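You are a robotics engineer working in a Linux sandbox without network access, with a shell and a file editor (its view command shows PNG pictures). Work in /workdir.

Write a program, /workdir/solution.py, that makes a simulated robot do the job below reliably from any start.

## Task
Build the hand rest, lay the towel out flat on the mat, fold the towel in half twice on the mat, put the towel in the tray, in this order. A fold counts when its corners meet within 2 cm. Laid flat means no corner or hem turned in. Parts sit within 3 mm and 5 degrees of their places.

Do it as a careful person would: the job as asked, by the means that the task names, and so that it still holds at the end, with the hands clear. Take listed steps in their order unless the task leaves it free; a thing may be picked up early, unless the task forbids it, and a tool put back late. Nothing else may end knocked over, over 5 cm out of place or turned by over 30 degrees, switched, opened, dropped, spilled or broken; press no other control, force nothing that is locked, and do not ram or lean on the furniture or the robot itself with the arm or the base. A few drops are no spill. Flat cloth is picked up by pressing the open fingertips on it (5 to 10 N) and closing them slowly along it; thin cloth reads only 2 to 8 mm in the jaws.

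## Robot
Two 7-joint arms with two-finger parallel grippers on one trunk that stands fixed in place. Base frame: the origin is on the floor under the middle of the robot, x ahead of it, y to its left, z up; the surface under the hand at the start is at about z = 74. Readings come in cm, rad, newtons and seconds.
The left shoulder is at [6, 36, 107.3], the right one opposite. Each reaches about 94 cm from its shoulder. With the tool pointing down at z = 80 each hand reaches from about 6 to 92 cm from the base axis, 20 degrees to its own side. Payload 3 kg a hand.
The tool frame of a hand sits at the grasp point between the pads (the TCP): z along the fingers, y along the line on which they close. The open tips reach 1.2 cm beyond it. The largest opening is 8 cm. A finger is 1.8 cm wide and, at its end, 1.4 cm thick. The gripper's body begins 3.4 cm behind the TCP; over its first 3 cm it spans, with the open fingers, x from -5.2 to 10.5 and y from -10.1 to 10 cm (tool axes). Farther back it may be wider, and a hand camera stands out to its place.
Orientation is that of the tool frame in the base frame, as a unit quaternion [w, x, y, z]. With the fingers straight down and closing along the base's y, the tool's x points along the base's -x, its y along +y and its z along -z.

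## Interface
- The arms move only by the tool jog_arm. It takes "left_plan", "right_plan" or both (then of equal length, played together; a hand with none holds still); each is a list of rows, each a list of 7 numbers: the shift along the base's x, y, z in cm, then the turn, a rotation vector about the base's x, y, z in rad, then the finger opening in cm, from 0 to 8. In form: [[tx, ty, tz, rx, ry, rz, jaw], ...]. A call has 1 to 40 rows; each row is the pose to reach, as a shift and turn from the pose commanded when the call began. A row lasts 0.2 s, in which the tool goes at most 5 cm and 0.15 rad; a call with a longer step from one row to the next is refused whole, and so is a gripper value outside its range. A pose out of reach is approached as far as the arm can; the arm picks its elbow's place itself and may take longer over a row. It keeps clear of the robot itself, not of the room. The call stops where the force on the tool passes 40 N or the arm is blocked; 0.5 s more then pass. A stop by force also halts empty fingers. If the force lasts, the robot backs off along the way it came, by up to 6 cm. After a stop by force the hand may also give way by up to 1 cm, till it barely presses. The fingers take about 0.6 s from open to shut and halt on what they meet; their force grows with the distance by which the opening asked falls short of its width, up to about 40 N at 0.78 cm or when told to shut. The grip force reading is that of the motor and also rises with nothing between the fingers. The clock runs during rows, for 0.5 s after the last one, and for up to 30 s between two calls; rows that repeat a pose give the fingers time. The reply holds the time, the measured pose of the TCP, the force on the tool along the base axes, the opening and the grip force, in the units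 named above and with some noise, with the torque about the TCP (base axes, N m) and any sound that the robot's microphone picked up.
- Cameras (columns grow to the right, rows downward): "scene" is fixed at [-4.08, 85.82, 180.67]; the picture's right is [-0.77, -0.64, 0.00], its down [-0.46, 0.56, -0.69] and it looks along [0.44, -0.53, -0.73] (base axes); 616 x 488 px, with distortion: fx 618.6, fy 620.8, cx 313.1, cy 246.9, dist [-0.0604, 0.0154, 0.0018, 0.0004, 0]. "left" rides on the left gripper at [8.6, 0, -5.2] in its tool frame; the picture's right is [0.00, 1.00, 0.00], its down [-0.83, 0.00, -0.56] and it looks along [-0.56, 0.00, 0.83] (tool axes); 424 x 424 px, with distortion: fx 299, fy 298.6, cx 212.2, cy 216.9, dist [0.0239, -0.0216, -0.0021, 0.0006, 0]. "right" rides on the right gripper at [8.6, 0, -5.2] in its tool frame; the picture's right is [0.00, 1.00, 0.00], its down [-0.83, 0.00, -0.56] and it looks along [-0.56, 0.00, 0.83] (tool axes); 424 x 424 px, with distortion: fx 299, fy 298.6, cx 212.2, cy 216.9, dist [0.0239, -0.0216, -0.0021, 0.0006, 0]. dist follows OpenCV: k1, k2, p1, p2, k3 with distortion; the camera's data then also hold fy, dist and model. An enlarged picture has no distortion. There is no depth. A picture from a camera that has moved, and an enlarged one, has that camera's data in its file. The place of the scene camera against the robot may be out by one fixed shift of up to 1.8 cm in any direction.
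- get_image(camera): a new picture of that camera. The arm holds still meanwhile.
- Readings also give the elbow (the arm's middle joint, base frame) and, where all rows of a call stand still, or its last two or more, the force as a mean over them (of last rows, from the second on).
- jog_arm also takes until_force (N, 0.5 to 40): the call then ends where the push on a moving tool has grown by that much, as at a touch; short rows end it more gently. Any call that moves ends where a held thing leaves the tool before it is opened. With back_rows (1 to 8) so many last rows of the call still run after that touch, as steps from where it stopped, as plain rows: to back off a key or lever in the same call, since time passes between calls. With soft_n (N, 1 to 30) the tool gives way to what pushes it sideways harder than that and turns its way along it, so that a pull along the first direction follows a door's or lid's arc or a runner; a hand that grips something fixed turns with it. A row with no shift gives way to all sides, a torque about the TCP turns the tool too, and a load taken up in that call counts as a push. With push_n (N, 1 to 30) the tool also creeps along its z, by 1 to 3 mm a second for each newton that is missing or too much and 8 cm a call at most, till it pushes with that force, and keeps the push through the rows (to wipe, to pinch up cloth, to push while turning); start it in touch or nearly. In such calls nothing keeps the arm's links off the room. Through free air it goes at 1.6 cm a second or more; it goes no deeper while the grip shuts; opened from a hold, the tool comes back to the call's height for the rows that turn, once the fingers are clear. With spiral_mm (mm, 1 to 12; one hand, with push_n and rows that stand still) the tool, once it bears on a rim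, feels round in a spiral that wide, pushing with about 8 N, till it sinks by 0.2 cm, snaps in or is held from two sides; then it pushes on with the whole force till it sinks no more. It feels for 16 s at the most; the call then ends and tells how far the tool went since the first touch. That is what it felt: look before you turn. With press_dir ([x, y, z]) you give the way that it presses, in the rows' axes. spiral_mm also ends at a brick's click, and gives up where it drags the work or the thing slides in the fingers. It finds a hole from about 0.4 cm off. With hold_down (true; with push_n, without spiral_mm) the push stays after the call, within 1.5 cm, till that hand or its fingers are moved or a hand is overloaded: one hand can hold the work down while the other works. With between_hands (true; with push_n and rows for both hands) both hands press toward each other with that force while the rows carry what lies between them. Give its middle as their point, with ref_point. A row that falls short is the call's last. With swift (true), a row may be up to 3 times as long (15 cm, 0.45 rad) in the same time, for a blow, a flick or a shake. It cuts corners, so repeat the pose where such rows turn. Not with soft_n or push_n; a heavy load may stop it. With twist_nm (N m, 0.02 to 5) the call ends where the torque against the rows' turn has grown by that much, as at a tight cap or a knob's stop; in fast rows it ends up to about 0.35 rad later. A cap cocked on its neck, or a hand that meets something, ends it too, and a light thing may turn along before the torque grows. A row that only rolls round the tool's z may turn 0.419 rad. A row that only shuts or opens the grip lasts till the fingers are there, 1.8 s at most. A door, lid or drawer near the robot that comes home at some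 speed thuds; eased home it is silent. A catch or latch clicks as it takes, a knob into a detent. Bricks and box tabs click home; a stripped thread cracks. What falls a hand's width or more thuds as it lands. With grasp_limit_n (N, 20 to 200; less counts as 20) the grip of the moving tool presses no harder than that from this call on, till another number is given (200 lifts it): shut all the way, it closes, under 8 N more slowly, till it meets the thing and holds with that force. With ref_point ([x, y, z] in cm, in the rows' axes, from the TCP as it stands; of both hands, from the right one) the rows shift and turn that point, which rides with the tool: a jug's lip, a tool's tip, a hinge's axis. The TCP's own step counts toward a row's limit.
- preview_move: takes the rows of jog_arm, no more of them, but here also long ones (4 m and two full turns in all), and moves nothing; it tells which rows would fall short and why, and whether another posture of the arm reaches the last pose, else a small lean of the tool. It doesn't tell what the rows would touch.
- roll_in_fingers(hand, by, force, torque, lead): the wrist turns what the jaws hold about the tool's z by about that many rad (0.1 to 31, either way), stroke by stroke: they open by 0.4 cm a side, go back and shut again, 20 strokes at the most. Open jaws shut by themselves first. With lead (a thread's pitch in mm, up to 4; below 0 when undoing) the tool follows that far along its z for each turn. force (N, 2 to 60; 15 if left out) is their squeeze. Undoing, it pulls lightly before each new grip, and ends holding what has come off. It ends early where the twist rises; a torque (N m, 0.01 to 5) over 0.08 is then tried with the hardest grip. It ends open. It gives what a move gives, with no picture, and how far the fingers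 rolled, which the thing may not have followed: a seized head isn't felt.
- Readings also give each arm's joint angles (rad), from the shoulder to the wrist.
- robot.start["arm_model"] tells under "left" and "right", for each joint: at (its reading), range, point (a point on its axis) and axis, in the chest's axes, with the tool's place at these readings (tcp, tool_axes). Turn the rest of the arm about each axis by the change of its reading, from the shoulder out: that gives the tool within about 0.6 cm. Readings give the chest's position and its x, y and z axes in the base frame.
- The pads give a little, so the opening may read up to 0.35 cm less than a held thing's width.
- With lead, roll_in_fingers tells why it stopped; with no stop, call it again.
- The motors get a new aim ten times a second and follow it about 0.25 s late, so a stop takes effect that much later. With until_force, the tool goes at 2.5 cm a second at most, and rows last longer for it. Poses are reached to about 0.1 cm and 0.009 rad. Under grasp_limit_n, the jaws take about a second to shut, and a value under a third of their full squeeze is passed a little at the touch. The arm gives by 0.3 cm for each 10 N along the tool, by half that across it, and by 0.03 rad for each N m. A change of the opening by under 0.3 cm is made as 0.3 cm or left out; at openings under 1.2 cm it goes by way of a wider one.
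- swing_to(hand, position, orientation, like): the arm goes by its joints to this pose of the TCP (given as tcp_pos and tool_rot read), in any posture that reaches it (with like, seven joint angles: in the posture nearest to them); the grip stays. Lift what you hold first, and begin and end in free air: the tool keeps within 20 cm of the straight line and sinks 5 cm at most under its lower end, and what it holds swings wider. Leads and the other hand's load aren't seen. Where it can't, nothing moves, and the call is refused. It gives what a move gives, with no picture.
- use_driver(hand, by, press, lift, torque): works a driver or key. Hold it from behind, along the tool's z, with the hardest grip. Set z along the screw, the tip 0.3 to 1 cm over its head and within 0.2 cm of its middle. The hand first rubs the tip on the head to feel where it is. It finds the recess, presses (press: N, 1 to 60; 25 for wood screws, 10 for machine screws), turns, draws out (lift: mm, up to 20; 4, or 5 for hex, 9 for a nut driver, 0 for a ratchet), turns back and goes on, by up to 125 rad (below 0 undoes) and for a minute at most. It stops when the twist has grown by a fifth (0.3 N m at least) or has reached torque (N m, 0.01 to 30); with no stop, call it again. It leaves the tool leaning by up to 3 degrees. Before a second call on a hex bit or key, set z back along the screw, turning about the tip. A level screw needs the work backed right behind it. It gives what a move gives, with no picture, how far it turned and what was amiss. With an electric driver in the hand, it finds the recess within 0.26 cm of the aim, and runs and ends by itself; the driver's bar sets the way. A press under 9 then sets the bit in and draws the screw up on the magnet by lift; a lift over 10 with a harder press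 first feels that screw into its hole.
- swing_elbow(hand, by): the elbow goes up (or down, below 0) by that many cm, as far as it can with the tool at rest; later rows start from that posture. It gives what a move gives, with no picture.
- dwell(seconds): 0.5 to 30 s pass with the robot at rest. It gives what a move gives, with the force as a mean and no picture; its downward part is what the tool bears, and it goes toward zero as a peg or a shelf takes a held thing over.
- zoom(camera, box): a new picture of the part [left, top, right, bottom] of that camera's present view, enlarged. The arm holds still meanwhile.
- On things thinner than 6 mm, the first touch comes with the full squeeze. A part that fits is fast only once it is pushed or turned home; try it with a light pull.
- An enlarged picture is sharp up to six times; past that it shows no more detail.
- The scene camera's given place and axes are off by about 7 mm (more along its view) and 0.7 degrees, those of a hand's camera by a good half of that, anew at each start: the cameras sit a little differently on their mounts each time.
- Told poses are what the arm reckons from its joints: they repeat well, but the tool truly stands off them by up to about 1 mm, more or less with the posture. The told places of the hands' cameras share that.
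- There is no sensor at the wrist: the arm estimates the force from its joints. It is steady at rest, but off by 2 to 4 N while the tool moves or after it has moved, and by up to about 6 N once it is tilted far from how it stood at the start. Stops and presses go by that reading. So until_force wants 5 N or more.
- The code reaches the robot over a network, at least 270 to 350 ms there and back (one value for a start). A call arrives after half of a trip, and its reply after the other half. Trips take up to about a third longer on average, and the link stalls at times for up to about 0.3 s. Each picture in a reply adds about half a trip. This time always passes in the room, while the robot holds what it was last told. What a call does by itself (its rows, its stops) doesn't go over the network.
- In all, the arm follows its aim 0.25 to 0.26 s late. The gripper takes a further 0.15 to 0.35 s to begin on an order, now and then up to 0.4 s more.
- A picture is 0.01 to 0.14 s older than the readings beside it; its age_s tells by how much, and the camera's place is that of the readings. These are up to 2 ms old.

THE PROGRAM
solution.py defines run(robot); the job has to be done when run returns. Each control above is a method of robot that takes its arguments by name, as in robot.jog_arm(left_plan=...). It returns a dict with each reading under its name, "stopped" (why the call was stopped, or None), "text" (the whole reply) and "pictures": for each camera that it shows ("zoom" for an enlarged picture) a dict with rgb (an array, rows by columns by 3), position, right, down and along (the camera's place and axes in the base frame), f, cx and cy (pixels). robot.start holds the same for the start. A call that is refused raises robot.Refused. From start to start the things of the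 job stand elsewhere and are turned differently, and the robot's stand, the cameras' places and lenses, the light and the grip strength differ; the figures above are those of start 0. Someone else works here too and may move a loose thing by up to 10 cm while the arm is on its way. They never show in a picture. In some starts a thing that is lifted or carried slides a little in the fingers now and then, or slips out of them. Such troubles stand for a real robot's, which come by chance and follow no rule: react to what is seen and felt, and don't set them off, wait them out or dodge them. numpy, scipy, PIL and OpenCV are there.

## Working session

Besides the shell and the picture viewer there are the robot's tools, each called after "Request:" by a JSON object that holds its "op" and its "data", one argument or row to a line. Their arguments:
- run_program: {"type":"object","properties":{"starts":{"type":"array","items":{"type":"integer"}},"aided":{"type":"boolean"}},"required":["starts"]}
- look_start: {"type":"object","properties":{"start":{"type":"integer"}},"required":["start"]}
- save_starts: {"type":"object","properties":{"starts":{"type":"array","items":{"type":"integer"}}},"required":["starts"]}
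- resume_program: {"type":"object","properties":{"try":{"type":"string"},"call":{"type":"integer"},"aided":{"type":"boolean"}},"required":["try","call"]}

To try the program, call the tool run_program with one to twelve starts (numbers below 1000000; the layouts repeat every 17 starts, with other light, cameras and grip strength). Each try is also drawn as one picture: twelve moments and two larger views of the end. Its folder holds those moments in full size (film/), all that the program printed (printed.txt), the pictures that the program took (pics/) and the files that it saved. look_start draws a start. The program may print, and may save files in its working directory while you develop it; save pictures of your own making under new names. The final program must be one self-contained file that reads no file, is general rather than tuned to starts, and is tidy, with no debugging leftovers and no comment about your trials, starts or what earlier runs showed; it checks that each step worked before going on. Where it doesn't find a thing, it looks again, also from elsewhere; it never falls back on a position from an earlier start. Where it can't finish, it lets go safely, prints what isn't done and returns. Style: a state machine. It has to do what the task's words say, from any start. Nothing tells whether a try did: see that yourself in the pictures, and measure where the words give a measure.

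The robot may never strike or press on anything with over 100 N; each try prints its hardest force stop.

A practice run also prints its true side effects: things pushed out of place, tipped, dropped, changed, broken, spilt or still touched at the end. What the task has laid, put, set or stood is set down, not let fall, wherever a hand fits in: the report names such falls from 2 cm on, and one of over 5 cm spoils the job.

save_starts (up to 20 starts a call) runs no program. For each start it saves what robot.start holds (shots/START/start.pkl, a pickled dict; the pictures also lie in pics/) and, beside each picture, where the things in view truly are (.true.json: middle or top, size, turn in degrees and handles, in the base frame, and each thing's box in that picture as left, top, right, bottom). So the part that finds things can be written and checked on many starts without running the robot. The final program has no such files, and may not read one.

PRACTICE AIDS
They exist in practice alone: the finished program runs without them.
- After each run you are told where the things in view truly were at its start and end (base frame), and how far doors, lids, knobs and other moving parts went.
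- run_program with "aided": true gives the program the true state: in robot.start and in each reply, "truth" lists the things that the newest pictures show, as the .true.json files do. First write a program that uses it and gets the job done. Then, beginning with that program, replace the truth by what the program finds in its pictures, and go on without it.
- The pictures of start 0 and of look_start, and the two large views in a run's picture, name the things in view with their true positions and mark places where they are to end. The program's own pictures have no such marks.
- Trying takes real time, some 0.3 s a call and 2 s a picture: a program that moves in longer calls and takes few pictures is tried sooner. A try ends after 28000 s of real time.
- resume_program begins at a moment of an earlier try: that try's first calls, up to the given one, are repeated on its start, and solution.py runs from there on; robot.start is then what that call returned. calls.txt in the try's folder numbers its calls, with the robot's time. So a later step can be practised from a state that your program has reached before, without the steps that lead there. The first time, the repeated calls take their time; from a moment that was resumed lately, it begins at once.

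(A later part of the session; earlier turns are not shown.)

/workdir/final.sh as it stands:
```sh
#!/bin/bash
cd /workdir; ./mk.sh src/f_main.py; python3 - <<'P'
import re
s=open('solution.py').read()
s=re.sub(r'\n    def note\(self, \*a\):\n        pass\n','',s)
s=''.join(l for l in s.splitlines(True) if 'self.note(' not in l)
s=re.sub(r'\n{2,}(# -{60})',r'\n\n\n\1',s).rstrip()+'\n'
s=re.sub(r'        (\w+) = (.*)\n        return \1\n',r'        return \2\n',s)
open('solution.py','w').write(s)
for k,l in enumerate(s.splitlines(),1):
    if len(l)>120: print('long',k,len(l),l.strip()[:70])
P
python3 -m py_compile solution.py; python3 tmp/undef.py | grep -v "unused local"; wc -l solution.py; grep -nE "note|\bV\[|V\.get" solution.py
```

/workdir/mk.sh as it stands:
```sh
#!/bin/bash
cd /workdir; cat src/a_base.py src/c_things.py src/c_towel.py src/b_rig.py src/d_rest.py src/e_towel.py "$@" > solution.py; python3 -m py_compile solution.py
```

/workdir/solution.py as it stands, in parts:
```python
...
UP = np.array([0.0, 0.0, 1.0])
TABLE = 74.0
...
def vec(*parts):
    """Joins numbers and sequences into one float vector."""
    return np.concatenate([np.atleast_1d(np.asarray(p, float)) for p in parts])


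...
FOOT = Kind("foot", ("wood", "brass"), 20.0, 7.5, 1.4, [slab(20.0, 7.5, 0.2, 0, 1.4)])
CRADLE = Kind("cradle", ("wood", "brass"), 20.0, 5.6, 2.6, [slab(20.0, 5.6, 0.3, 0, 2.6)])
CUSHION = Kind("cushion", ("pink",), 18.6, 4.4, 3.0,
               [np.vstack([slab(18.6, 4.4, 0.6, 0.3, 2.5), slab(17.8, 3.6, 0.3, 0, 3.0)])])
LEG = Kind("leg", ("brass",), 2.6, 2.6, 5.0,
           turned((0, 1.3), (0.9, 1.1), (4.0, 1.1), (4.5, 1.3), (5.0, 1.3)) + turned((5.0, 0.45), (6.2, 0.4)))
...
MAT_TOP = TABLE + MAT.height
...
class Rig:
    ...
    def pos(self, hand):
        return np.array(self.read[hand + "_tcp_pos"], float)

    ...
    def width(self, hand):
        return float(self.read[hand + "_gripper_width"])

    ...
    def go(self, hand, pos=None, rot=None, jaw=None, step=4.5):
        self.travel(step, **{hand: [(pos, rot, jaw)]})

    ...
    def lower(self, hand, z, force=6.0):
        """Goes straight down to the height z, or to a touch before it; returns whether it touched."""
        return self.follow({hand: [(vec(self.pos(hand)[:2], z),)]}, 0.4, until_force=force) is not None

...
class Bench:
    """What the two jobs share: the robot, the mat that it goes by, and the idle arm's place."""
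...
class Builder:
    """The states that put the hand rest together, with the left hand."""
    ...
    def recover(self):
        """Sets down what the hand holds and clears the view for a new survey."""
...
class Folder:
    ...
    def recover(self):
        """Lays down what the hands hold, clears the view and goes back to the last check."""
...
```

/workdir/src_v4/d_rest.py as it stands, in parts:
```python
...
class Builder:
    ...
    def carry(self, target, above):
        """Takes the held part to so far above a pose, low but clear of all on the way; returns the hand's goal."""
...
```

```bash
cd /workdir; cat tmp/seq.py; sed -n 1,260p runs/061_start160/calls.txt | awk '{printf "%s:%s:%s ", $1,$2,substr($4,1,1)} END {print ""}'; cat src/d_rest.py
```

```text
import sys,glob,json
from PIL import Image,ImageDraw
d=sys.argv[1]; lo=int(sys.argv[2]); hi=int(sys.argv[3]); size=int(sys.argv[4]) if len(sys.argv)>4 else 150; minz=float(sys.argv[5]) if len(sys.argv)>5 else 108
ps=sorted([p for p in glob.glob(f'runs/{d}/pics/*.png')],key=lambda p:int(p.split('/')[-1].split('_')[0]))
T=[]
for p in ps:
    n=int(p.split('/')[-1].split('_')[0]); j=json.load(open(p[:-3]+'json'))
    if not lo<=n<=hi or j['position'][2]<minz or 'scene' in p: continue
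    i=Image.open(p).convert('RGB').resize((size,size),Image.LANCZOS).rotate(180); ImageDraw.Draw(i).text((2,2),f"{n}{p.split('_')[-1][0]}",fill=(255,255,0)); T.append(i)
c=1500//size; M=Image.new('RGB',(c*size,size*((len(T)+c-1)//c)))
for k,i in enumerate(T): M.paste(i,(size*(k%c),size*(k//c)))
M.save(sys.argv[6] if len(sys.argv)>6 else 'tmp/a.png')
1:0.2:g 2:0.8:g 3:1.4:g 4:4.1:j 5:6.3:j 6:6.7:g 7:9.4:j 8:9.7:g 9:12.0:j 10:12.3:g 11:16.6:j 12:17.0:g 13:20.0:j 14:20.4:g 15:25.4:j 16:25.8:g 17:28.6:j 18:29.0:g 19:31.4:j 20:31.8:g 21:35.7:j 22:36.0:g 23:38.8:j 24:39.2:g 25:48.0:j 26:48.4:z 27:52.0:j 28:53.5:j 29:53.8:g 30:57.1:j 31:59.8:j 32:65.3:j 33:67.2:j 34:68.7:j 35:70.2:j 36:72.0:j 37:75.5:j 38:75.8:g 39:78.7:j 40:79.0:g 41:81.5:j 42:81.8:g 43:85.8:j 44:86.1:g 45:89.0:j 46:89.3:g 47:100.1:j 48:100.5:z 49:105.1:j 50:106.7:j 51:107.0:g 52:109.9:j 53:111.9:j 54:117.9:j 55:119.8:j 56:121.3:j 57:122.7:j 58:124.6:j 59:128.1:j 60:128.4:g 61:131.2:j 62:131.6:g 63:134.1:j 64:134.4:g 65:138.4:j 66:138.7:g 67:140.8:j 68:141.1:g 69:150.5:j 70:150.8:z 71:153.3:j 72:153.7:z 73:157.1:j 74:157.5:z 75:160.4:j 76:161.6:j 77:162.0:g 78:165.1:j 79:167.2:j 80:171.3:j 81:172.4:j 82:173.9:j 83:191.4:j 84:192.6:j 85:195.5:j 86:196.8:j 87:198.7:j 88:199.9:j 89:201.8:j 90:203.0:j 91:204.9:j 92:206.1:j 93:210.4:j 94:211.7:j 95:213.2:j 96:214.6:j 97:216.5:j 98:219.4:j 99:221.4:s 100:222.5:s 101:226.1:j 102:226.4:g 103:229.3:j 104:229.6:g 105:232.3:j 106:232.7:g 107:236.6:j 108:236.9:g 109:239.1:j 110:239.5:g 111:247.6:j 112:248.0:z 113:250.5:j 114:250.9:z 115:254.4:j 116:254.7:z 117:257.5:j 118:258.7:j 119:259.1:g 120:262.0:j 121:263.4:j 122:268.5:j 123:269.5:j 124:271.2:j 125:275.1:j 126:276.5:j 127:277.9:j 128:279.6:j 129:282.2:j 130:282.6:g 131:285.4:j 132:285.8:g 133:288.2:j 134:288.6:g 135:292.4:j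 136:292.8:g 137:294.8:j 138:295.2:g 139:304.4:j 140:304.8:z 141:307.5:j 142:307.9:z 143:311.4:j 144:311.7:z 145:314.4:j 146:316.2:j 147:317.2:j 148:318.3:j 149:318.7:g 150:321.8:j 151:323.8:j 152:328.4:j 153:329.5:j 154:330.5:j 155:331.6:j 156:333.3:j 157:337.4:j 158:338.9:j 159:340.4:j 160:342.0:j 161:344.1:j 162:344.4:g 163:347.4:j 164:347.8:g 165:350.2:j 166:350.6:g 167:354.4:j 168:354.8:g 169:356.9:j 170:357.2:g 171:366.4:j 172:366.8:z 173:371.1:j 174:371.4:z 175:373.8:j 176:375.2:j 177:376.3:j 178:376.7:g 179:379.8:j 180:381.8:j 181:389.1:j 182:390.1:j 183:392.5:j 184:397.3:j 185:398.8:j 186:400.3:j 187:401.9:j 188:407.4:j 189:413.4:s 190:417.0:j 191:417.3:g 192:420.2:j 193:420.5:g 194:423.0:j 195:423.3:g 196:427.2:j 197:427.5:g 198:429.6:j 199:429.9:g 200:434.2:j 201:434.6:z 202:439.1:j 203:439.4:z 204:441.9:j 205:443.4:j 206:444.4:j 207:445.5:j 208:445.8:g 209:448.7:j 210:450.7:j 211:458.4:j 212:459.4:j 213:461.5:j 214:463.0:j 215:464.4:j 216:465.9:j 217:471.7:j 218:477.1:s 219:480.7:j 220:481.1:g 221:483.9:j 222:484.3:g 223:486.7:j 224:487.1:g 225:490.9:j 226:491.3:g 227:493.3:j 228:493.7:g 229:499.5:j 230:502.8:j 231:503.1:g 232:505.9:j 233:506.2:g 234:508.6:j 235:509.0:g 236:513.2:j 237:513.6:g 238:516.0:j 239:516.3:g 240:520.6:j 241:520.9:g 242:523.0:j 243:523.4:g 244:525.9:j 245:526.3:g 246:528.3:j 247:531.4:j 248:534.6:j 249:535.7:j 250:537.4:j 251:538.9:j 252:540.2:j 253:543.1:j 254:546.9:j 255:549.8:j 256:552.8:j 257:553.2:g 258:556.9:j 259:557.2:g 260:559.3:j 
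# ---------------------------------------------------------------- the workplace

class Bench:
    """What the two jobs share: the robot, the mat that it goes by, and the idle arm's place."""

    def __init__(self, robot):
        self.rig = Rig(robot)
        self.mat = None
        self.mat_measured = False

    def on_mat(self, x, y, z=MAT_TOP):
        """The point that lies so far ahead and to the left of the mat's middle."""
        return at_height(place(vec(x, y, 0), self.mat), z)

    def resting(self, pose):
        """The pose as it is, or set exactly on the table or the mat if it is about that low and level."""
        if pose[2] > TABLE + 0.7 or abs(pose[4]) > 0.06:
            return pose
        on_mat = np.abs(place(pose[:3], invert(self.mat))[:2]).max() < MAT.width / 2
        return vec(pose[:2], MAT_TOP if on_mat else TABLE, pose[3], 0)

    def parked(self, hand):
        side = SIDE[hand]
        return vec(33, side * max(52, side * self.mat[1] + 50), 110), tool_rot(), 8.0

    def park(self, hand):
        """Gets an arm out of the other one's way."""
        if dist(self.rig.pos(hand), self.parked(hand)[0]) > 3:
            self.rig.rise(hand, 98)
            self.rig.go(hand, *self.parked(hand))
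        if self.rig.drift(hand) > 0.45:
            self.rig.unwind(hand)

    def make_way(self, hand):
        """Readies one arm to work alone."""
        self.park(OTHER[hand])
        if self.rig.drift(hand) > 0.8:
            self.park(hand)

    def spot_mat(self):
        """Where the mat lies, roughly, by its colour in all three cameras."""
        grid = Grid((20, -50), (90, 50), 1.0)
        views = [self.rig.look(hand) for hand in HANDS]
        views.append(View(self.rig.call("get_image", camera="scene")["pictures"]["scene"]))
        seen = np.fmax.reduce([view.sample(at_height(grid.xy, MAT_TOP), "salmon") for view in views]) > 0.5
        seen = ndimage.binary_opening(seen, iterations=2)
        spots = grid.xy[seen] if seen.sum() > 100 else [self.rig.pos(hand)[:2] for hand in HANDS]
        self.mat = vec(np.median(spots, 0), TABLE, 0)

    def calibrate(self, hand):
        """Measures the mat, and with it how the hand's camera really sits and tints."""
        rig, side = self.rig, SIDE[hand]
        self.make_way(hand)
        rig.mount[hand], rig.cast[hand] = np.zeros(6), USUAL_CAST
        views = [rig.look_at(hand, self.on_mat(-2, 3 * side), 44)]
        guesses = search(views, MAT, Grid(self.mat[:2] - 40, self.mat[:2] + 40, 1.0))
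        if not guesses:
            raise Setback("the mat is not to be seen")
        self.mat = vec(guesses[0][:3], wrap(guesses[0][3], math.pi / 2))
        rig.cast[hand] += np.median(views[0].chroma[views[0].mask("salmon") > 0], 0) - COLOURS["salmon"]
        views[0].sort(rig.cast[hand])
        for x, y, far, yaw, tilt in ((0, 0, 42, 0.9, 0.3), (-12, 10, 22, 0.6, 0.6), (-12, -8, 22, -1.4, 0.6),
                                     (0, 0, 42, -1.9, 0.3)):
            views.append(rig.look_at(hand, self.on_mat(x, y * side), far, yaw * side, tilt))
        rig.mount[hand], self.mat, miss = calibrate(views, self.mat)
        if miss > 0.1:
            raise Setback("the pictures of the mat disagree")
        self.mat_measured = True


# ---------------------------------------------------------------- the hand rest

# The heights over a part's bottom at which it can be held, the best first.
GRASP_HEIGHTS = {LEG: (4.0,), FALLEN_LEG: (1.5, 2.0), CRADLE: (2.0, 3.0), CUSHION: (2.4, 3.2)}
CRUISE = TABLE + 17
SURVEY = ((0, 4, 0.0, 0.3), (-6, 30, 1.1, 0.55), (16, 32, 0.3, 0.45), (14, 30, -1.5, 0.55), (-7, 30, -1.5, 0.55))


def sits_at(kind, pose, seat):
    """Whether both ends of a part are down in its place."""
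    ends = box((-kind.length / 2, kind.length / 2), (0,), (0,))
    seat = vec(seat[:3], pose[3] + wrap(seat[3] - pose[3], math.pi))
    off = place(ends, pose) - place(ends, seat)
    return np.abs(off[:, :2]).max() < 0.45 and np.abs(off[:, 2]).max() < 0.5


class Builder:
    """The states that put the hand rest together, with the left hand."""

    hand = "left"

    def __init__(self, bench):
        self.bench, self.rig = bench, bench.rig
        self.foot = None
        self.parts = []
        self.capped = False
        self.framed = False
        self.held = None
        self.pitch = 0.0
        self.setbacks = 0

    # ---- what is where

    def obstacles(self, but=None):
        return np.vstack([top_points(kind, pose) for kind, pose in self.parts if pose is not but])

    def begin(self):
        self.bench.spot_mat()
        self.bench.calibrate(self.hand)
        return self.survey

    def survey(self):
        """Finds every part anew, and so sees what the last step did and which comes next."""
        rig, bench = self.rig, self.bench
        bench.make_way(self.hand)
        rig.rise(self.hand, CRUISE + 5)
        shift = (self.setbacks + 1) % 3 - 1
        views = [rig.look_at(self.hand, bench.on_mat(x + 3 * shift, y - 4 * shift), 38, yaw - 0.2 * shift, tilt)
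                 for x, y, yaw, tilt in SURVEY]
        grid = Grid(bench.mat[:2] + (-20, -22), bench.mat[:2] + (34, 46), 0.4)

        def found(kind, *seats, hints=()):
            pose = find(views, kind, grid, [TABLE] + [TABLE + seat[2] for seat in seats], hints)
            if pose is None:
                raise Setback(f"the {kind.name} is not to be seen")
            self.note("found", kind, pose, "")
            return bench.resting(pose)

        cushion = found(CUSHION, CUSHION_SEAT)
        self.framed = self.framed or self.capped and find(views, FRAME, grid, least=0.7) is not None
        cradle = None if self.framed else found(CRADLE, CRADLE_SEAT)
        top = cushion if self.framed else cradle
        raised = top[2] > TABLE + 5
        foot = found(FRAME if self.framed or raised else FOOT, hints=[vec(top[:2], TABLE, top[3])] * int(raised))
        self.foot = vec(foot[:2], TABLE, wrap(foot[3] + math.pi / 2, math.pi) - math.pi / 2)
        self.framed = self.framed or sits_at(CRADLE, cradle, compose(self.foot, CRADLE_SEAT))
        self.parts = [(FRAME if self.framed or raised else FOOT, self.foot), (CUSHION, cushion)]
        if self.framed:
            if sits_at(CUSHION, cushion, compose(self.foot, CUSHION_SEAT)):
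                return None
            return partial(self.set_cushion if self.staged(cushion) else self.stage, CUSHION, cushion)
        self.parts.append((CRADLE, cradle))
        legs = [] if raised else find_legs(views, grid)[:2]
        fallen = None if raised or len(legs) == 2 else find_fallen_leg(views, grid, legs, self.obstacles())
        self.parts += [(LEG, leg) for leg in legs] + [(FALLEN_LEG, fallen)] * (fallen is not None)
        for k, p in self.parts[3:]: self.note("found", k, p, "")
        return self.choose(cushion, cradle, legs, fallen)

    def staged(self, pose):
        return pose[1] < self.bench.mat[1] + 7 and pose[2] < TABLE + 0.8 and abs(pose[4]) < 0.05

    def choose(self, cushion, cradle, legs, fallen):
        """The long parts go onto the mat first: beside the foot, the hand could not get at them later."""
        waiting = [(kind, pose) for kind, pose in ((CUSHION, cushion), (CRADLE, cradle)) if not self.staged(pose)]
        if waiting and fallen is None:
            return partial(self.stage, *max(waiting, key=lambda part: part[1][2] - 0.2 * part[1][1]))
        seats = [compose(self.foot, seat) for seat in LEG_SEATS]
        loose = [leg for leg in legs if all(dist(leg[:3], seat[:3]) > 0.7 for seat in seats)]
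        free = [k for k in (0, 1) if all(dist(leg[:3], seats[k][:3]) > 0.7 for leg in legs)]
        if not free:
            return partial(self.set_cradle, CRADLE, cradle)
        if fallen is not None and (not loose or fallen[2] > TABLE + 0.6 or waiting):
            return partial(self.raise_leg, FALLEN_LEG, fallen)
        if not loose:
            raise Setback("a leg is not to be seen")
        leg = min(loose, key=lambda pose: dist(pose[:2], self.foot[:2]))
        peg = max(free, key=lambda k: min((dist(seats[k][:2], p[:2]) for p in loose if p is not leg), default=0))
        return partial(self.set_leg, leg, LEG_SEATS[peg])

    def measure(self, kind, pose):
        """Looks at a thing from close by; a setback if it is no longer there."""
        rig, hand = self.rig, self.hand
        rig.rise(hand, CRUISE)
        middle = pose[:3] + UP * min(kind.height, 3.0)
        around = place(box((-kind.length / 2 - 2, kind.length / 2 + 2), (-kind.width / 2 - 2, kind.width / 2 + 2),
                           (0, kind.height + 1)), pose)
        if kind is LEG:
            views, free = [rig.look_at(hand, middle, 22, yaw, 0.7, around) for yaw in (0.5, -1.0)], range(3)
        elif kind is FALLEN_LEG:
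            views, free = [rig.look_at(hand, middle, 22, yaw, 0.5, around) for yaw in (0.8, -0.5, -1.8)], range(5)
        else:
            yaw = -2.0 if self.staged(vec(pose, 0)) else 0.0
            views, free = [rig.look_at(hand, middle, 26, yaw, 0.0, around)], (0, 1, 3)
        guesses = [pose] + [compose(pose, vec(-0.8, 0, 0, math.pi))] * (kind is FALLEN_LEG)
        found, support = max((fit(views, kind, guess, free) for guess in guesses), key=lambda f: f[1])
        self.note("measure", kind, found, support)
        if support < (0.35 if kind is FALLEN_LEG else 0.55):
            raise Setback(f"the {kind.name} is not where it was")
        return self.bench.resting(found)

    # ---- handling

    def grasp_for(self, kind, pose, obstacles):
        """The hand's pose and opening for a part: as central, deep and wide as the things around it allow."""
        if kind is LEG:
            yaws = np.arange(-1.5, 0.8, 0.25)
            outward = bearing(pose[:3] - SHOULDER[self.hand])
            ways = [(0.0, yaw) for yaw in yaws if not self.pitch or abs(yaw - outward) < 0.55]
        else:
            shifts = (-0.4, -1.6, 0.8) if kind is FALLEN_LEG else (0, -1.5, 1.5, -3, 3, -5, 5)
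            ways = [(shift, wrap(pose[3] + 0.85, math.pi) - 0.85) for shift in shifts]

        options = []
        for (shift, yaw), height, left, right in product(ways, GRASP_HEIGHTS[kind], (0.9, 0.3), (0.9, 0.3)):
            grasp = vec(place(vec(shift, 0, height), pose) + vec(across(heading(yaw)), 0) * (left - right) / 2, yaw)
            opening = kind.width + left + right
            room = min(hand_clearance(grasp, opening, obstacles), 0.6)
            options.append((0.25 * abs(shift) + 0.3 * abs(yaw) + height - left - right - 5 * room, grasp, opening))
        return min(options, key=lambda option: option[0])[1:]

    def shut_on(self, kind):
        opening = self.rig.jaw[self.hand]
        self.rig.grip(self.hand, 0.0)
        self.note("grip", kind, np.zeros(3), self.rig.width(self.hand))
        if not kind.width - 0.7 < self.rig.width(self.hand) < kind.width + 0.3:
            self.rig.grip(self.hand, opening)
            raise Setback(f"the {kind.name} is not between the fingers")

    def take(self, kind, seen):
        """Picks a loose part up; a leg close to the shoulder with the wrist leaning away from it."""
        rig, hand = self.rig, self.hand
        pose = self.measure(kind, seen)
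        self.pitch = -0.45 if kind is LEG and dist(pose[:2], SHOULDER[hand][:2]) < 32 else 0.0
        grasp, opening = self.grasp_for(kind, pose, self.obstacles(seen))
        rig.go(hand, vec(grasp[:2], max(CRUISE - 3, grasp[2] + 7)), tool_rot(grasp[3], self.pitch), opening)
        rig.settle(hand, grasp[:3] + 4.5 * UP, tool_rot(grasp[3], self.pitch))
        again, support = fit([rig.look(hand)], kind, pose)
        self.note("again", kind, again, support)
        if support < 0.25 or abs(place(again[:3], invert(grasp))[1]) > (opening - kind.width) / 2:
            raise Setback(f"the {kind.name} has been moved")
        if rig.follow({hand: [(grasp[:3],)]}, 0.5, until_force=8):
            if kind is not FALLEN_LEG or rig.pos(hand)[2] > grasp[2] + 1.2:
                raise Setback(f"the fingers met something on the way to the {kind.name}")
            rig.go(hand, rig.pos(hand) + 0.3 * UP)
        self.shut_on(kind)
        grip = compose(invert(rig.pose(hand)), pose)
        facing = math.pi * round(grip[3] / math.pi) if kind is FALLEN_LEG else 0.0
        self.held = kind, vec(0 if kind is LEG else grip[0], 0, grip[2], facing)
        self.parts = [part for part in self.parts if part[1] is not seen]

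    def carry(self, target, above):
        """Takes the held part to so far above a pose, low but clear of all on the way; returns the hand's goal."""
        rig, hand = self.rig, self.hand
        kind, grip = self.held
        start, goal, obstacles = rig.pose(hand), compose(target, invert(grip)), self.obstacles()
        goal[3] = split_rot(hand, tool_rot(goal[3]))[0]
        count = 2 + int(max(dist(start[:2], goal[:2]), 12 * abs(goal[3] - start[3])) / 1.5)
        way = np.linspace(start, goal, count)
        # A part may sag in the fingers, and the ends of a long one the most.
        gap = 0.6 + 0.035 * kind.length
        for pose in way:
            local = np.abs(place(obstacles, invert(compose(pose, grip))))
            near = (local[:, 0] < kind.length / 2 + 1.0) & (local[:, 1] < kind.width / 2 + 1.0)
            pose[2] = obstacles[near, 2].max(initial=MAT_TOP) + gap - grip[2]
            while hand_clearance(pose, kind.width, obstacles) < 0.5:
                pose[2] += 0.5
        way[0, 2], way[-1, 2] = max(way[0, 2], start[2] + 0.4), goal[2] + above
        levels = np.maximum(way[1:, 2], way[:-1, 2])
        poses = groupby((x, y, z, yaw) for k, z in enumerate(levels) for x, y, _, yaw in way[k:k + 2])
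        rig.travel(2.0, **{hand: [(vec(pose[:3]), tool_rot(pose[3], self.pitch)) for pose, _ in poses]})
        if rig.width(hand) < kind.width - 0.8:
            raise Setback(f"the {kind.name} has slipped out")
        return goal

    def release(self):
        self.rig.grip(self.hand, self.held[0].width + 1.4)
        self.held = None
        self.rig.go(self.hand, self.rig.pos(self.hand) + UP * 6, step=2.0)

    def free_spot(self, spots, length, width):
        """Of the given poses, the first around which so much room is free, or else the roomiest."""
        obstacles = self.obstacles()

        def room(spot):
            return min((np.abs(place(obstacles, invert(spot))[:, :2]) - (length / 2, width / 2)).max(1).min(), 4.0)

        return max(spots, key=room)

    def put_aside(self):
        """Sets the held part down where there is room."""
        kind, on_mat = self.held[0], self.bench.on_mat
        if kind in (LEG, FALLEN_LEG):
            spots = [vec(on_mat(x, y), 0) for x in (-7, -2, -11) for y in (26, 20, 32, 14)]
            spot = self.free_spot(spots, 20, 16)
        else:
            spots = [vec(on_mat(x, y), -math.pi / 2) for y in (-2, -6, 2) for x in (4, -7, 9, -12)]
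            spot = self.free_spot(spots, kind.length, kind.width)
        goal = self.carry(spot, 0.8)
        self.rig.lower(self.hand, goal[2] - 1.5)
        self.release()

    def seat(self, kind, target, depth):
        """Lowers the held part into its place, feeling for it if it stands on a rim."""
        rig, hand = self.rig, self.hand
        goal = self.carry(target, depth + 1.0)
        rig.settle(hand, goal[:3] + (depth + 0.8) * UP, tool_rot(goal[3], self.pitch))
        touched = rig.lower(hand, goal[2] - 0.8, 7.0)
        self.note("touch", None, rig.pose(hand) - goal, touched)
        if touched and rig.pos(hand)[2] > goal[2] + depth * 0.45:
            rig.jog({hand: [np.zeros(7)] * 3}, push_n=10, spiral_mm=4, press_dir=[0, 0, -1])
            self.note("spiral", None, rig.pose(hand) - goal, rig.read["stopped"])
        if not touched or abs(rig.pos(hand)[2] - goal[2]) > depth * 0.5:
            raise Setback(f"the {kind.name} does not go into its place")

    # ---- the steps

    def stage(self, kind, pose):
        self.take(kind, pose)
        self.put_aside()
        return self.survey

    def set_leg(self, leg, seat):
        foot = self.measure(FOOT, self.foot)
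        self.take(LEG, leg)
        self.seat(LEG, vec(compose(foot, seat)[:3], 0), 1.4)
        self.release()
        return self.survey

    def set_cradle(self, kind, pose):
        """Puts the cradle on the pins, and slides the frame away from the mat, where the hands need room."""
        rig, hand = self.rig, self.hand
        foot = self.measure(FOOT, self.foot)[:4]
        self.take(kind, pose)
        self.seat(kind, compose(foot, CRADLE_SEAT), 1.2)
        self.capped = True
        aside = vec(self.bench.on_mat(9, 38, TABLE + 0.1), -2.9)
        way = [compose(pose, compose(invert(foot), rig.pose(hand))) for pose in np.linspace(foot, aside, 21)[1:]]
        rig.travel(1.0, **{hand: [(pose[:3], tool_rot(pose[3])) for pose in way]})
        self.release()
        return self.survey

    def set_cushion(self, kind, pose):
        foot = self.measure(FRAME, self.foot)
        self.take(kind, pose)
        self.seat(kind, compose(foot, CUSHION_SEAT), 0.8)
        self.release()
        return self.survey

    def raise_leg(self, kind, seen):
        """Stands a fallen leg up. It first has to lie in the open, with its pin away from the robot."""
        rig, hand = self.rig, self.hand
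        room = np.abs(place(self.obstacles(seen), invert(seen[:4]))[:, :2] - (2, 0)) - (10, 11)
        if abs(wrap(seen[3])) > 0.5 or seen[2] > TABLE + 0.6 or room.max(1).min() < 0:
            return self.stage(kind, seen)
        pose = self.measure(kind, seen)
        if abs(wrap(pose[3])) > 0.6:
            return self.stage(kind, seen)
        lean, up = 0.87, 3.3
        lying, upright = tool_rot(pose[3], -lean), tool_rot(pose[3], math.pi / 2 - lean)
        grasp = place(vec(up - 2.9, 0, 1.6), pose[:4])
        rig.travel(3.0, **{hand: [(grasp + 10 * UP, lying, 4.8), (grasp + 2 * UP,)]})
        if rig.follow({hand: [(grasp,)]}, 0.4, until_force=8):
            rig.go(hand, rig.pos(hand) + 0.3 * UP)
        self.shut_on(kind)
        rig.travel(2.0, **{hand: [(grasp + 3.5 * UP,), (grasp + 4.5 * UP, upright)]})
        rig.lower(hand, pose[2] + up - 0.8)
        rig.travel(**{hand: [(None, None, 3.0), (None, None, 3.4), (None, None, 5.5), (None,), (None,)]})
        rig.go(hand, rig.pos(hand) - 8 * upright[:, 2], step=2.0)
        self.bench.park(hand)
        rig.unwind(hand)
        return self.survey

    def recover(self):
        """Sets down what the hand holds and clears the view for a new survey."""
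        rig, hand = self.rig, self.hand
        self.setbacks += 1
        if self.held and rig.width(hand) > self.held[0].width - 0.8:
            rig.go(hand, rig.pos(hand) + UP * 2, step=1.0)
            self.put_aside()
        self.held = None
        self.bench.park(hand)
        rig.unwind(hand)
        return self.survey if self.bench.mat_measured else self.begin

    def note(self, *a):
        pass
```

View /workdir/runs/061_start160/film.png

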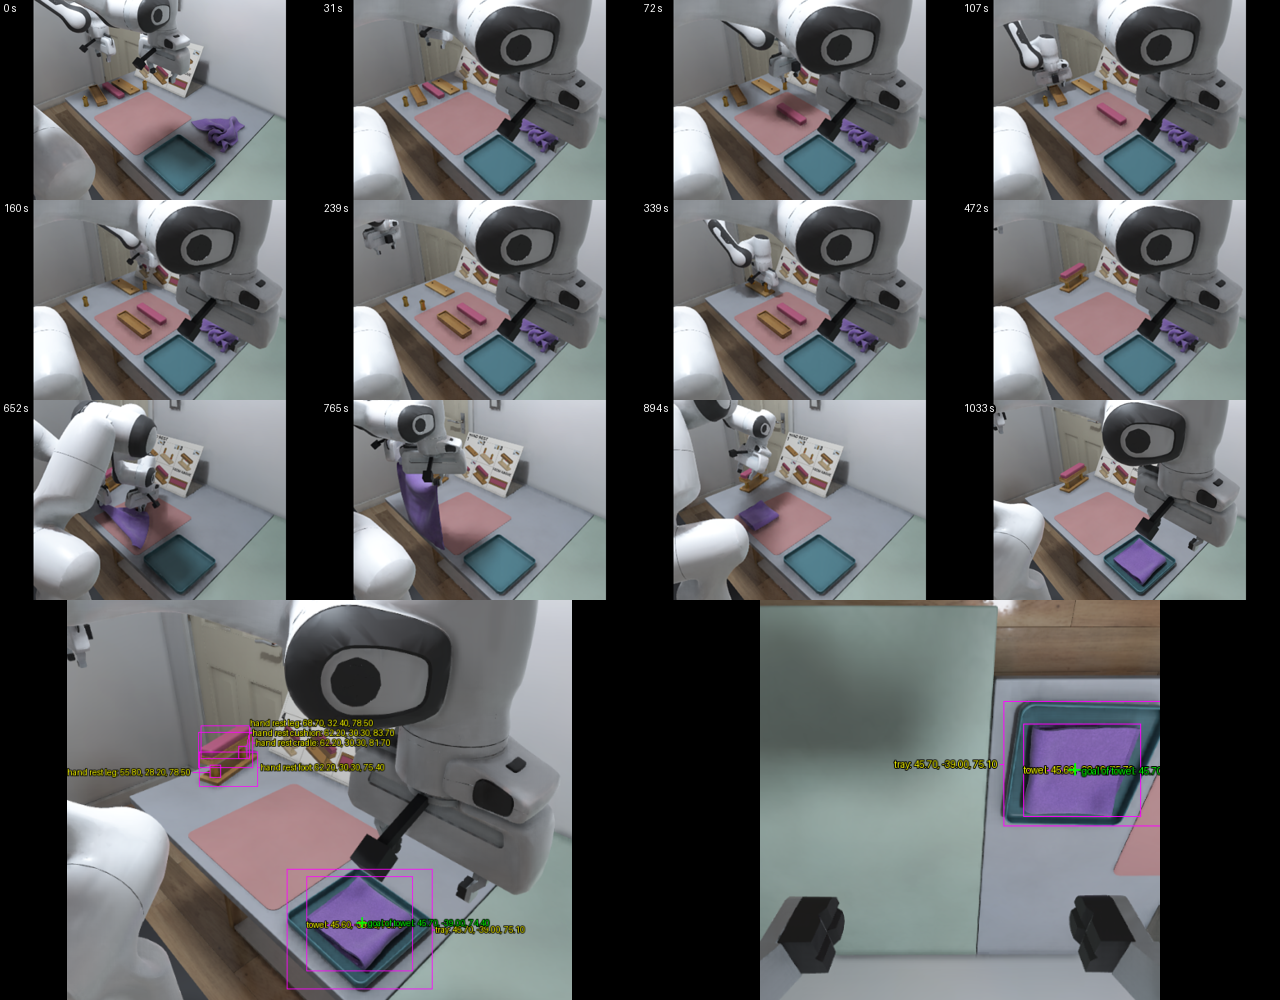

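```bash
cd /workdir; cat > exp/m4.py <<'P'
def run(robot):
    r=robot.get_image(camera='left'); r2=robot.get_image(camera='scene')
    print(robot.start['text'][:400])
    print('tcp',robot.start['left_tcp_pos'],robot.start['left_tool_rot'],robot.start['left_gripper_width'],robot.start['left_wrist_force'])
    for t in r['truth']+r2['truth']:
        if 'leg' in t['name'] or 'foot' in t['name']: print(t['name'],t['centre'],t.get('tilt'),t.get('foot_top_z'),t.get('yaw'))
P
./mk.sh exp/m4.py
```

```text
(no output)
```

Request:
{"op": "resume_program", "data": {
  "try": "061_start160",
  "call": 82,
  "aided": true
}}

```text
start 160: the program ran to its end; ended at 175 s after 2 calls; force stops 0; side effects: rest leg1 is still touched; picture: runs/062_start160/film.png
truly, at the start (base frame, cm): hand rest foot middle [65.0, 22.9, 75.4], turned -90.0 degrees; hand rest leg middle [38.2, 21.7, 77.1], turned 93.0 degrees; hand rest leg middle [72.5, 13.1, 77.1], turned 106.0 degrees; hand rest cradle middle [47.1, 25.0, 75.3], turned -104.0 degrees; hand rest cushion middle [56.3, 23.1, 75.5], turned 89.0 degrees; towel middle [71.0, -41.3, 76.0], its own corners [[62.2, -46.8, 74.3], [69.4, -38.7, 74.2], [68.0, -26.6, 74.4], [84.1, -46.3, 74.5]], 37% lying open; mat top [53.5, -7.6, 74.2], turned 90.0 degrees; tray top [45.7, -39.0, 74.4], turned -92.0 degrees; tray middle [45.7, -39.0, 75.1], turned -92.0 degrees; hand rest leaflet middle [89.7, 11.1, 87.3], turned -85.0 degrees
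truly, at the end (base frame, cm): hand rest foot middle [61.2, 23.6, 75.4], turned -87.0 degrees; hand rest leg middle [38.2, 21.7, 77.1], turned 93.0 degrees; hand rest leg middle [65.3, 29.6, 78.6], turned 98.0 degrees; hand rest cradle middle [46.4, -9.6, 75.5], turned -90.0 degrees; hand rest cushion middle [57.3, -9.6, 75.7], turned 89.0 degrees; towel middle [71.0, -41.3, 76.0], its own corners [[62.2, -46.8, 74.3], [69.4, -38.7, 74.2], [68.0, -26.6, 74.4], [84.1, -46.3, 74.5]], 37% lying open; mat top [53.5, -7.6, 74.2], turned 90.0 degrees; tray top [45.7, -39.0, 74.4], turned -92.0 degrees; hand rest leaflet middle [89.7, 11.1, 87.3], turned -85.0 degrees; tray middle [45.7, -39.0, 75.1], turned -92.0 degrees
time_s: 173.9
left_tcp_pos: [64.93, 29.72, 81.31]
left_tool_rot: [0.001, -0.001, 1.0, -0.001]
left_wrist_force: [-0.1, -2.0, -0.2]
left_ft_torque: [0.36, -0.09, -0.08]
left_gripper_width: 2.43
left_grip_force: 27.9
left_joint angles: [0.117, 0.534, -0.01, 2.054, 0.012, 0.552, 0.099]
left_elbow: [29.0, 33.41, 130.31]
right_tcp_pos: [33.0, -58.03, 110.01]
right_tool_rot: [0.0, 0.0, 1.0, 0.0]
right_w
tcp [64.93, 29.72, 81.31] [0.001, -0.001, 1.0, -0.001] 2.43 [-0.1, -2.0, -0.2]
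hand rest foot [61.2, 23.6, 75.4] 0 [74.0, 76.8] -87.0
hand rest leg [38.2, 21.7, 77.1] 0 [74.0, 80.2] 93.0
hand rest leg [65.3, 29.6, 78.5] 3 [75.4, 81.7] 98.0
hand rest foot [61.2, 23.6, 75.4] 0 [74.0, 76.8] -87.0
hand rest leg [38.2, 21.7, 77.1] 0 [74.0, 80.2] 93.0
hand rest leg [65.3, 29.6, 78.6] 3 [75.4, 81.7] 98.0
```

Request:
{"op": "resume_program", "data": {
  "try": "061_start160",
  "call": 85,
  "aided": true
}}

```text
start 160: the program ran to its end; ended at 197 s after 2 calls; force stops 1, the hardest at 43 N; side effects: rest leg1 is still touched; picture: runs/063_start160/film.png
truly, at the start (base frame, cm): hand rest foot middle [65.0, 22.9, 75.4], turned -90.0 degrees; hand rest leg middle [38.2, 21.7, 77.1], turned 93.0 degrees; hand rest leg middle [72.5, 13.1, 77.1], turned 106.0 degrees; hand rest cradle middle [47.1, 25.0, 75.3], turned -104.0 degrees; hand rest cushion middle [56.3, 23.1, 75.5], turned 89.0 degrees; towel middle [71.0, -41.3, 76.0], its own corners [[62.2, -46.8, 74.3], [69.4, -38.7, 74.2], [68.0, -26.6, 74.4], [84.1, -46.3, 74.5]], 37% lying open; mat top [53.5, -7.6, 74.2], turned 90.0 degrees; tray top [45.7, -39.0, 74.4], turned -92.0 degrees; tray middle [45.7, -39.0, 75.1], turned -92.0 degrees; hand rest leaflet middle [89.7, 11.1, 87.3], turned -85.0 degrees
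truly, at the end (base frame, cm): hand rest foot middle [61.2, 23.6, 75.4], turned -87.0 degrees; hand rest leg middle [38.2, 21.7, 77.1], turned 93.0 degrees; hand rest leg middle [59.8, 24.8, 78.5], turned 100.0 degrees; hand rest cradle middle [46.4, -9.6, 75.5], turned -90.0 degrees; hand rest cushion middle [57.3, -9.6, 75.7], turned 89.0 degrees; towel middle [71.0, -41.3, 76.0], its own corners [[62.2, -46.8, 74.3], [69.4, -38.7, 74.2], [68.0, -26.6, 74.4], [84.1, -46.3, 74.5]], 37% lying open; mat top [53.5, -7.6, 74.2], turned 90.0 degrees; tray top [45.7, -39.0, 74.4], turned -92.0 degrees; hand rest leaflet middle [89.7, 11.1, 87.3], turned -85.0 degrees; tray middle [45.7, -39.0, 75.1], turned -92.0 degrees
time_s: 195.5
left_tcp_pos: [59.39, 24.96, 81.03]
left_tool_rot: [0.011, -0.003, 1.0, 0.0]
left_wrist_force: [0.9, -0.6, 0.3]
left_ft_torque: [0.19, -0.07, 0.04]
left_gripper_width: 2.43
left_grip_force: 28.2
left_joint angles: [0.211, 0.442, -0.007, 2.244, -0.005, 0.435, 0.218]
left_elbow: [26.49, 31.61, 132.41]
right_tcp_pos: [33.0, -58.04, 110.01]
right_tool_rot: [0.0, 0.0, 1.0, 0.0]
right_wris
tcp [59.39, 24.96, 81.03] [0.011, -0.003, 1.0, 0.0] 2.43 [0.9, -0.6, 0.3]
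hand rest foot [61.2, 23.6, 75.4] 0 [74.0, 76.8] -87.0
hand rest leg [38.2, 21.7, 77.1] 0 [74.0, 80.2] 93.0
hand rest leg [59.8, 24.8, 78.5] 0 [75.4, 81.6] 100.0
hand rest foot [61.2, 23.6, 75.4] 0 [74.0, 76.8] -87.0
hand rest leg [38.2, 21.7, 77.1] 0 [74.0, 80.2] 93.0
hand rest leg [59.8, 24.8, 78.5] 0 [75.4, 81.6] 100.0
```

```bash
cd /workdir; python3 - <<'P'
p='src/d_rest.py'
s=open(p).read()
s=s.replace('''        goal = self.carry(spot, 0.8)
        self.rig.lower(self.hand, goal[2] - 1.5)
''','''        self.carry(spot, 0.8)
        self.rig.lower(self.hand, TABLE)
''')
s=s.replace('''        if self.held and rig.width(hand) > self.held[0].width - 0.8:
            rig.go(hand, rig.pos(hand) + UP * 2, step=1.0)
''','''        if self.held and rig.width(hand) > self.held[0].width - 0.8:
            # The part may have slid down in the fingers, so it is taken to reach lower than before.
            kind, grip = self.held
            self.held = kind, grip - vec(0, 0, 1.5, 0)
            rig.go(hand, rig.pos(hand) + UP * 2, step=1.0)
''')
open(p,'w').write(s)
P
./final.sh; diff final_v5.py solution.py; cp solution.py final_v6.py
for s in 161 164 168; do ls runs/061_start$s/pics/*left.png | sort -t/ -k4 -n | tail -4 | head -3; done > tmp/l.txt; python3 mont.py tmp/a.png 3 330 $(cat tmp/l.txt); cat tmp/l.txt
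```

```text
unused globals {'run'}
unused methods set()
1785 solution.py
1100,1101c1100,1101
<         goal = self.carry(spot, 0.8)
<         self.rig.lower(self.hand, goal[2] - 1.5)
---
>         self.carry(spot, 0.8)
>         self.rig.lower(self.hand, TABLE)
1177a1178,1180
>             # The part may have slid down in the fingers, so it is taken to reach lower than before.
>             kind, grip = self.held
>             self.held = kind, grip - vec(0, 0, 1.5, 0)
runs/061_start161/pics/476_left.png
runs/061_start161/pics/478_left.png
runs/061_start161/pics/480_left.png
runs/061_start164/pics/1031_left.png
runs/061_start164/pics/1033_left.png
runs/061_start164/pics/1035_left.png
runs/061_start168/pics/874_left.png
runs/061_start168/pics/876_left.png
runs/061_start168/pics/878_left.png
```

View /workdir/tmp/a.png

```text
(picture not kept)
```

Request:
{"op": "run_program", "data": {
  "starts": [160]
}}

```text
start 160: the program ran to its end; ended at 989 s after 442 calls; force stops 0; side effects: none; picture: runs/064_start160/film.png
truly, at the start (base frame, cm): hand rest foot middle [65.0, 22.9, 75.4], turned -90.0 degrees; hand rest leg middle [38.2, 21.7, 77.1], turned 93.0 degrees; hand rest leg middle [72.5, 13.1, 77.1], turned 106.0 degrees; hand rest cradle middle [47.1, 25.0, 75.3], turned -104.0 degrees; hand rest cushion middle [56.3, 23.1, 75.5], turned 89.0 degrees; towel middle [71.0, -41.3, 76.0], its own corners [[62.2, -46.8, 74.3], [69.4, -38.7, 74.2], [68.0, -26.6, 74.4], [84.1, -46.3, 74.5]], 37% lying open; mat top [53.5, -7.6, 74.2], turned 90.0 degrees; tray top [45.7, -39.0, 74.4], turned -92.0 degrees; tray middle [45.7, -39.0, 75.1], turned -92.0 degrees; hand rest leaflet middle [89.7, 11.1, 87.3], turned -85.0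 degrees
truly, at the end (base frame, cm): hand rest foot middle [62.3, 30.2, 75.4], turned -161.0 degrees; hand rest leg middle [55.9, 28.0, 78.5], turned 23.0 degrees; hand rest leg middle [68.8, 32.4, 78.5], turned 35.0 degrees; hand rest cradle middle [62.3, 30.2, 81.7], turned -161.0 degrees; hand rest cushion middle [62.2, 30.2, 83.7], turned 19.0 degrees; towel middle [45.5, -39.5, 75.7], its own corners [[38.8, -32.5, 74.7], [38.8, -32.0, 75.4], [39.2, -31.4, 75.9], [38.9, -32.8, 77.0]], 25% lying open; mat top [53.5, -7.6, 74.2], turned 90.0 degrees; tray top [45.7, -39.0, 74.4], turned -92.0 degrees; tray middle [45.7, -39.0, 75.1], turned -92.0 degrees
Looking again: the pinch did not take the corner
The job is done.
```

```bash
cd /workdir; cmp solution.py final_v6.py && echo same; cat > exp/m5.py <<'P'
def run(robot):
    bench=Bench(robot); bench.mat=vec(53.5,-7.6,TABLE,0); bench.mat_measured=True
    b=Builder(bench); rig=bench.rig
    b.foot=vec(65.0,22.9,TABLE,-math.pi/2)
    b.parts=[(FOOT,b.foot),(CUSHION,vec(57.3,-9.6,MAT_TOP,math.pi/2,0)),(CRADLE,vec(46.4,-9.6,MAT_TOP,math.pi/2,0)),(LEG,vec(38.2,21.7,TABLE,0))]
    b.held=LEG,vec(0,0,-4.0,0)
    for _ in range(5):
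        try:
            b.recover(); print('recovered'); break
        except Setback as e: print('setback',e)
P
./mk.sh exp/m5.py
```

```text
same
```

Request:
{"op": "resume_program", "data": {
  "try": "061_start160",
  "call": 83,
  "aided": true
}}

```text
start 160: the program ran to its end; ended at 212 s after 8 calls; force stops 0; side effects: none; picture: runs/065_start160/film.png
truly, at the start (base frame, cm): hand rest foot middle [65.0, 22.9, 75.4], turned -90.0 degrees; hand rest leg middle [38.2, 21.7, 77.1], turned 93.0 degrees; hand rest leg middle [72.5, 13.1, 77.1], turned 106.0 degrees; hand rest cradle middle [47.1, 25.0, 75.3], turned -104.0 degrees; hand rest cushion middle [56.3, 23.1, 75.5], turned 89.0 degrees; towel middle [71.0, -41.3, 76.0], its own corners [[62.2, -46.8, 74.3], [69.4, -38.7, 74.2], [68.0, -26.6, 74.4], [84.1, -46.3, 74.5]], 37% lying open; mat top [53.5, -7.6, 74.2], turned 90.0 degrees; tray top [45.7, -39.0, 74.4], turned -92.0 degrees; tray middle [45.7, -39.0, 75.1], turned -92.0 degrees; hand rest leaflet middle [89.7, 11.1, 87.3], turned -85.0 degrees
truly, at the end (base frame, cm): hand rest foot middle [61.2, 23.6, 75.4], turned -87.0 degrees; hand rest leg middle [38.2, 21.7, 77.1], turned 93.0 degrees; hand rest leg middle [69.2, 29.1, 75.3], turned 89.0 degrees; hand rest cradle middle [46.4, -9.6, 75.5], turned -90.0 degrees; hand rest cushion middle [57.3, -9.6, 75.7], turned 89.0 degrees; towel middle [71.0, -41.3, 76.0], its own corners [[62.2, -46.8, 74.3], [69.4, -38.7, 74.2], [68.0, -26.6, 74.4], [84.1, -46.3, 74.5]], 37% lying open; mat top [53.5, -7.6, 74.2], turned 90.0 degrees; tray top [45.7, -39.0, 74.4], turned -92.0 degrees; tray middle [45.7, -39.0, 75.1], turned -92.0 degrees
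recovered
```

```bash
cd /workdir; tail -12 runs/065_start160/calls.txt; ls runs/065_start160/film; python3 - <<'P'
from PIL import Image
import glob
fs=sorted(glob.glob('runs/065_start160/film/*.png'))
M=Image.new('RGB',(1400,840))
for k,f in enumerate(fs):
    i=Image.open(f).convert('RGB').crop((60,120,340,344)).resize((350,280),Image.LANCZOS); M.paste(i,(350*(k%4),280*(k//4)))
M.save('tmp/a.png')
P
```

```text
80 171.3 s jog_arm
81 172.4 s jog_arm
82 173.9 s jog_arm
83 191.4 s jog_arm
84 193.1 s jog_arm
85 198.2 s jog_arm
86 202.1 s jog_arm
87 203.5 s jog_arm
88 205.0 s jog_arm
89 207.1 s jog_arm
90 209.9 s jog_arm
91 211.8 s swing_to
00_172s.png
01_172s.png
02_191s.png
03_191s.png
04_191s.png
05_191s.png
06_202s.png
07_202s.png
08_202s.png
09_202s.png
10_212s.png
11_212s.png
```

View /workdir/tmp/a.png

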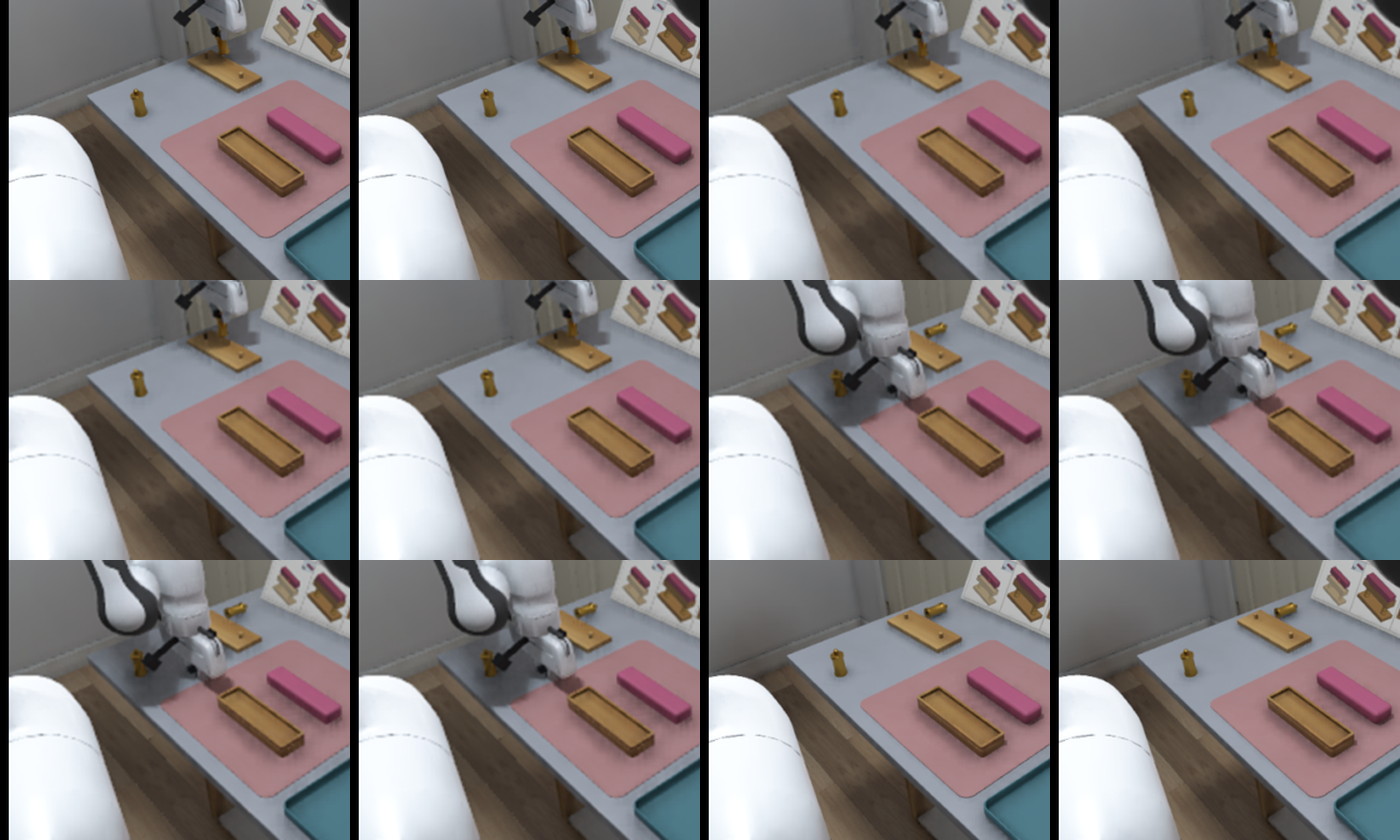

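```bash
cd /workdir; grep -n "self.jaw = " src/b_rig.py; sed -i "s/    b.held=LEG,vec(0,0,-4.0,0)/    b.held=LEG,vec(0,0,-4.0,0); print('jaw was',rig.jaw); rig.jaw['left']=0.0/" exp/m5.py; ./mk.sh exp/m5.py
```

```text
69:        self.jaw = {h: min(self.width(h), 8.0) for h in HANDS}
```

Request:
{"op": "resume_program", "data": {
  "try": "061_start160",
  "call": 83,
  "aided": true
}}

```text
start 160: the program ran to its end; ended at 209 s after 8 calls; force stops 0; side effects: none; picture: runs/066_start160/film.png
truly, at the start (base frame, cm): hand rest foot middle [65.0, 22.9, 75.4], turned -90.0 degrees; hand rest leg middle [38.2, 21.7, 77.1], turned 93.0 degrees; hand rest leg middle [72.5, 13.1, 77.1], turned 106.0 degrees; hand rest cradle middle [47.1, 25.0, 75.3], turned -104.0 degrees; hand rest cushion middle [56.3, 23.1, 75.5], turned 89.0 degrees; towel middle [71.0, -41.3, 76.0], its own corners [[62.2, -46.8, 74.3], [69.4, -38.7, 74.2], [68.0, -26.6, 74.4], [84.1, -46.3, 74.5]], 37% lying open; mat top [53.5, -7.6, 74.2], turned 90.0 degrees; tray top [45.7, -39.0, 74.4], turned -92.0 degrees; tray middle [45.7, -39.0, 75.1], turned -92.0 degrees; hand rest leaflet middle [89.7, 11.1, 87.3], turned -85.0 degrees
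truly, at the end (base frame, cm): hand rest foot middle [61.2, 23.6, 75.4], turned -87.0 degrees; hand rest leg middle [38.2, 21.7, 77.1], turned 93.0 degrees; hand rest leg middle [47.9, 12.6, 77.1], turned 99.0 degrees; hand rest cradle middle [46.4, -9.6, 75.5], turned -90.0 degrees; hand rest cushion middle [57.3, -9.6, 75.7], turned 89.0 degrees; towel middle [71.0, -41.3, 76.0], its own corners [[62.2, -46.8, 74.3], [69.4, -38.7, 74.2], [68.0, -26.6, 74.4], [84.1, -46.3, 74.5]], 37% lying open; mat top [53.5, -7.6, 74.2], turned 90.0 degrees; tray top [45.7, -39.0, 74.4], turned -92.0 degrees; tray middle [45.7, -39.0, 75.1], turned -92.0 degrees
jaw was {'left': 2.43, 'right': 8.0}
recovered
```

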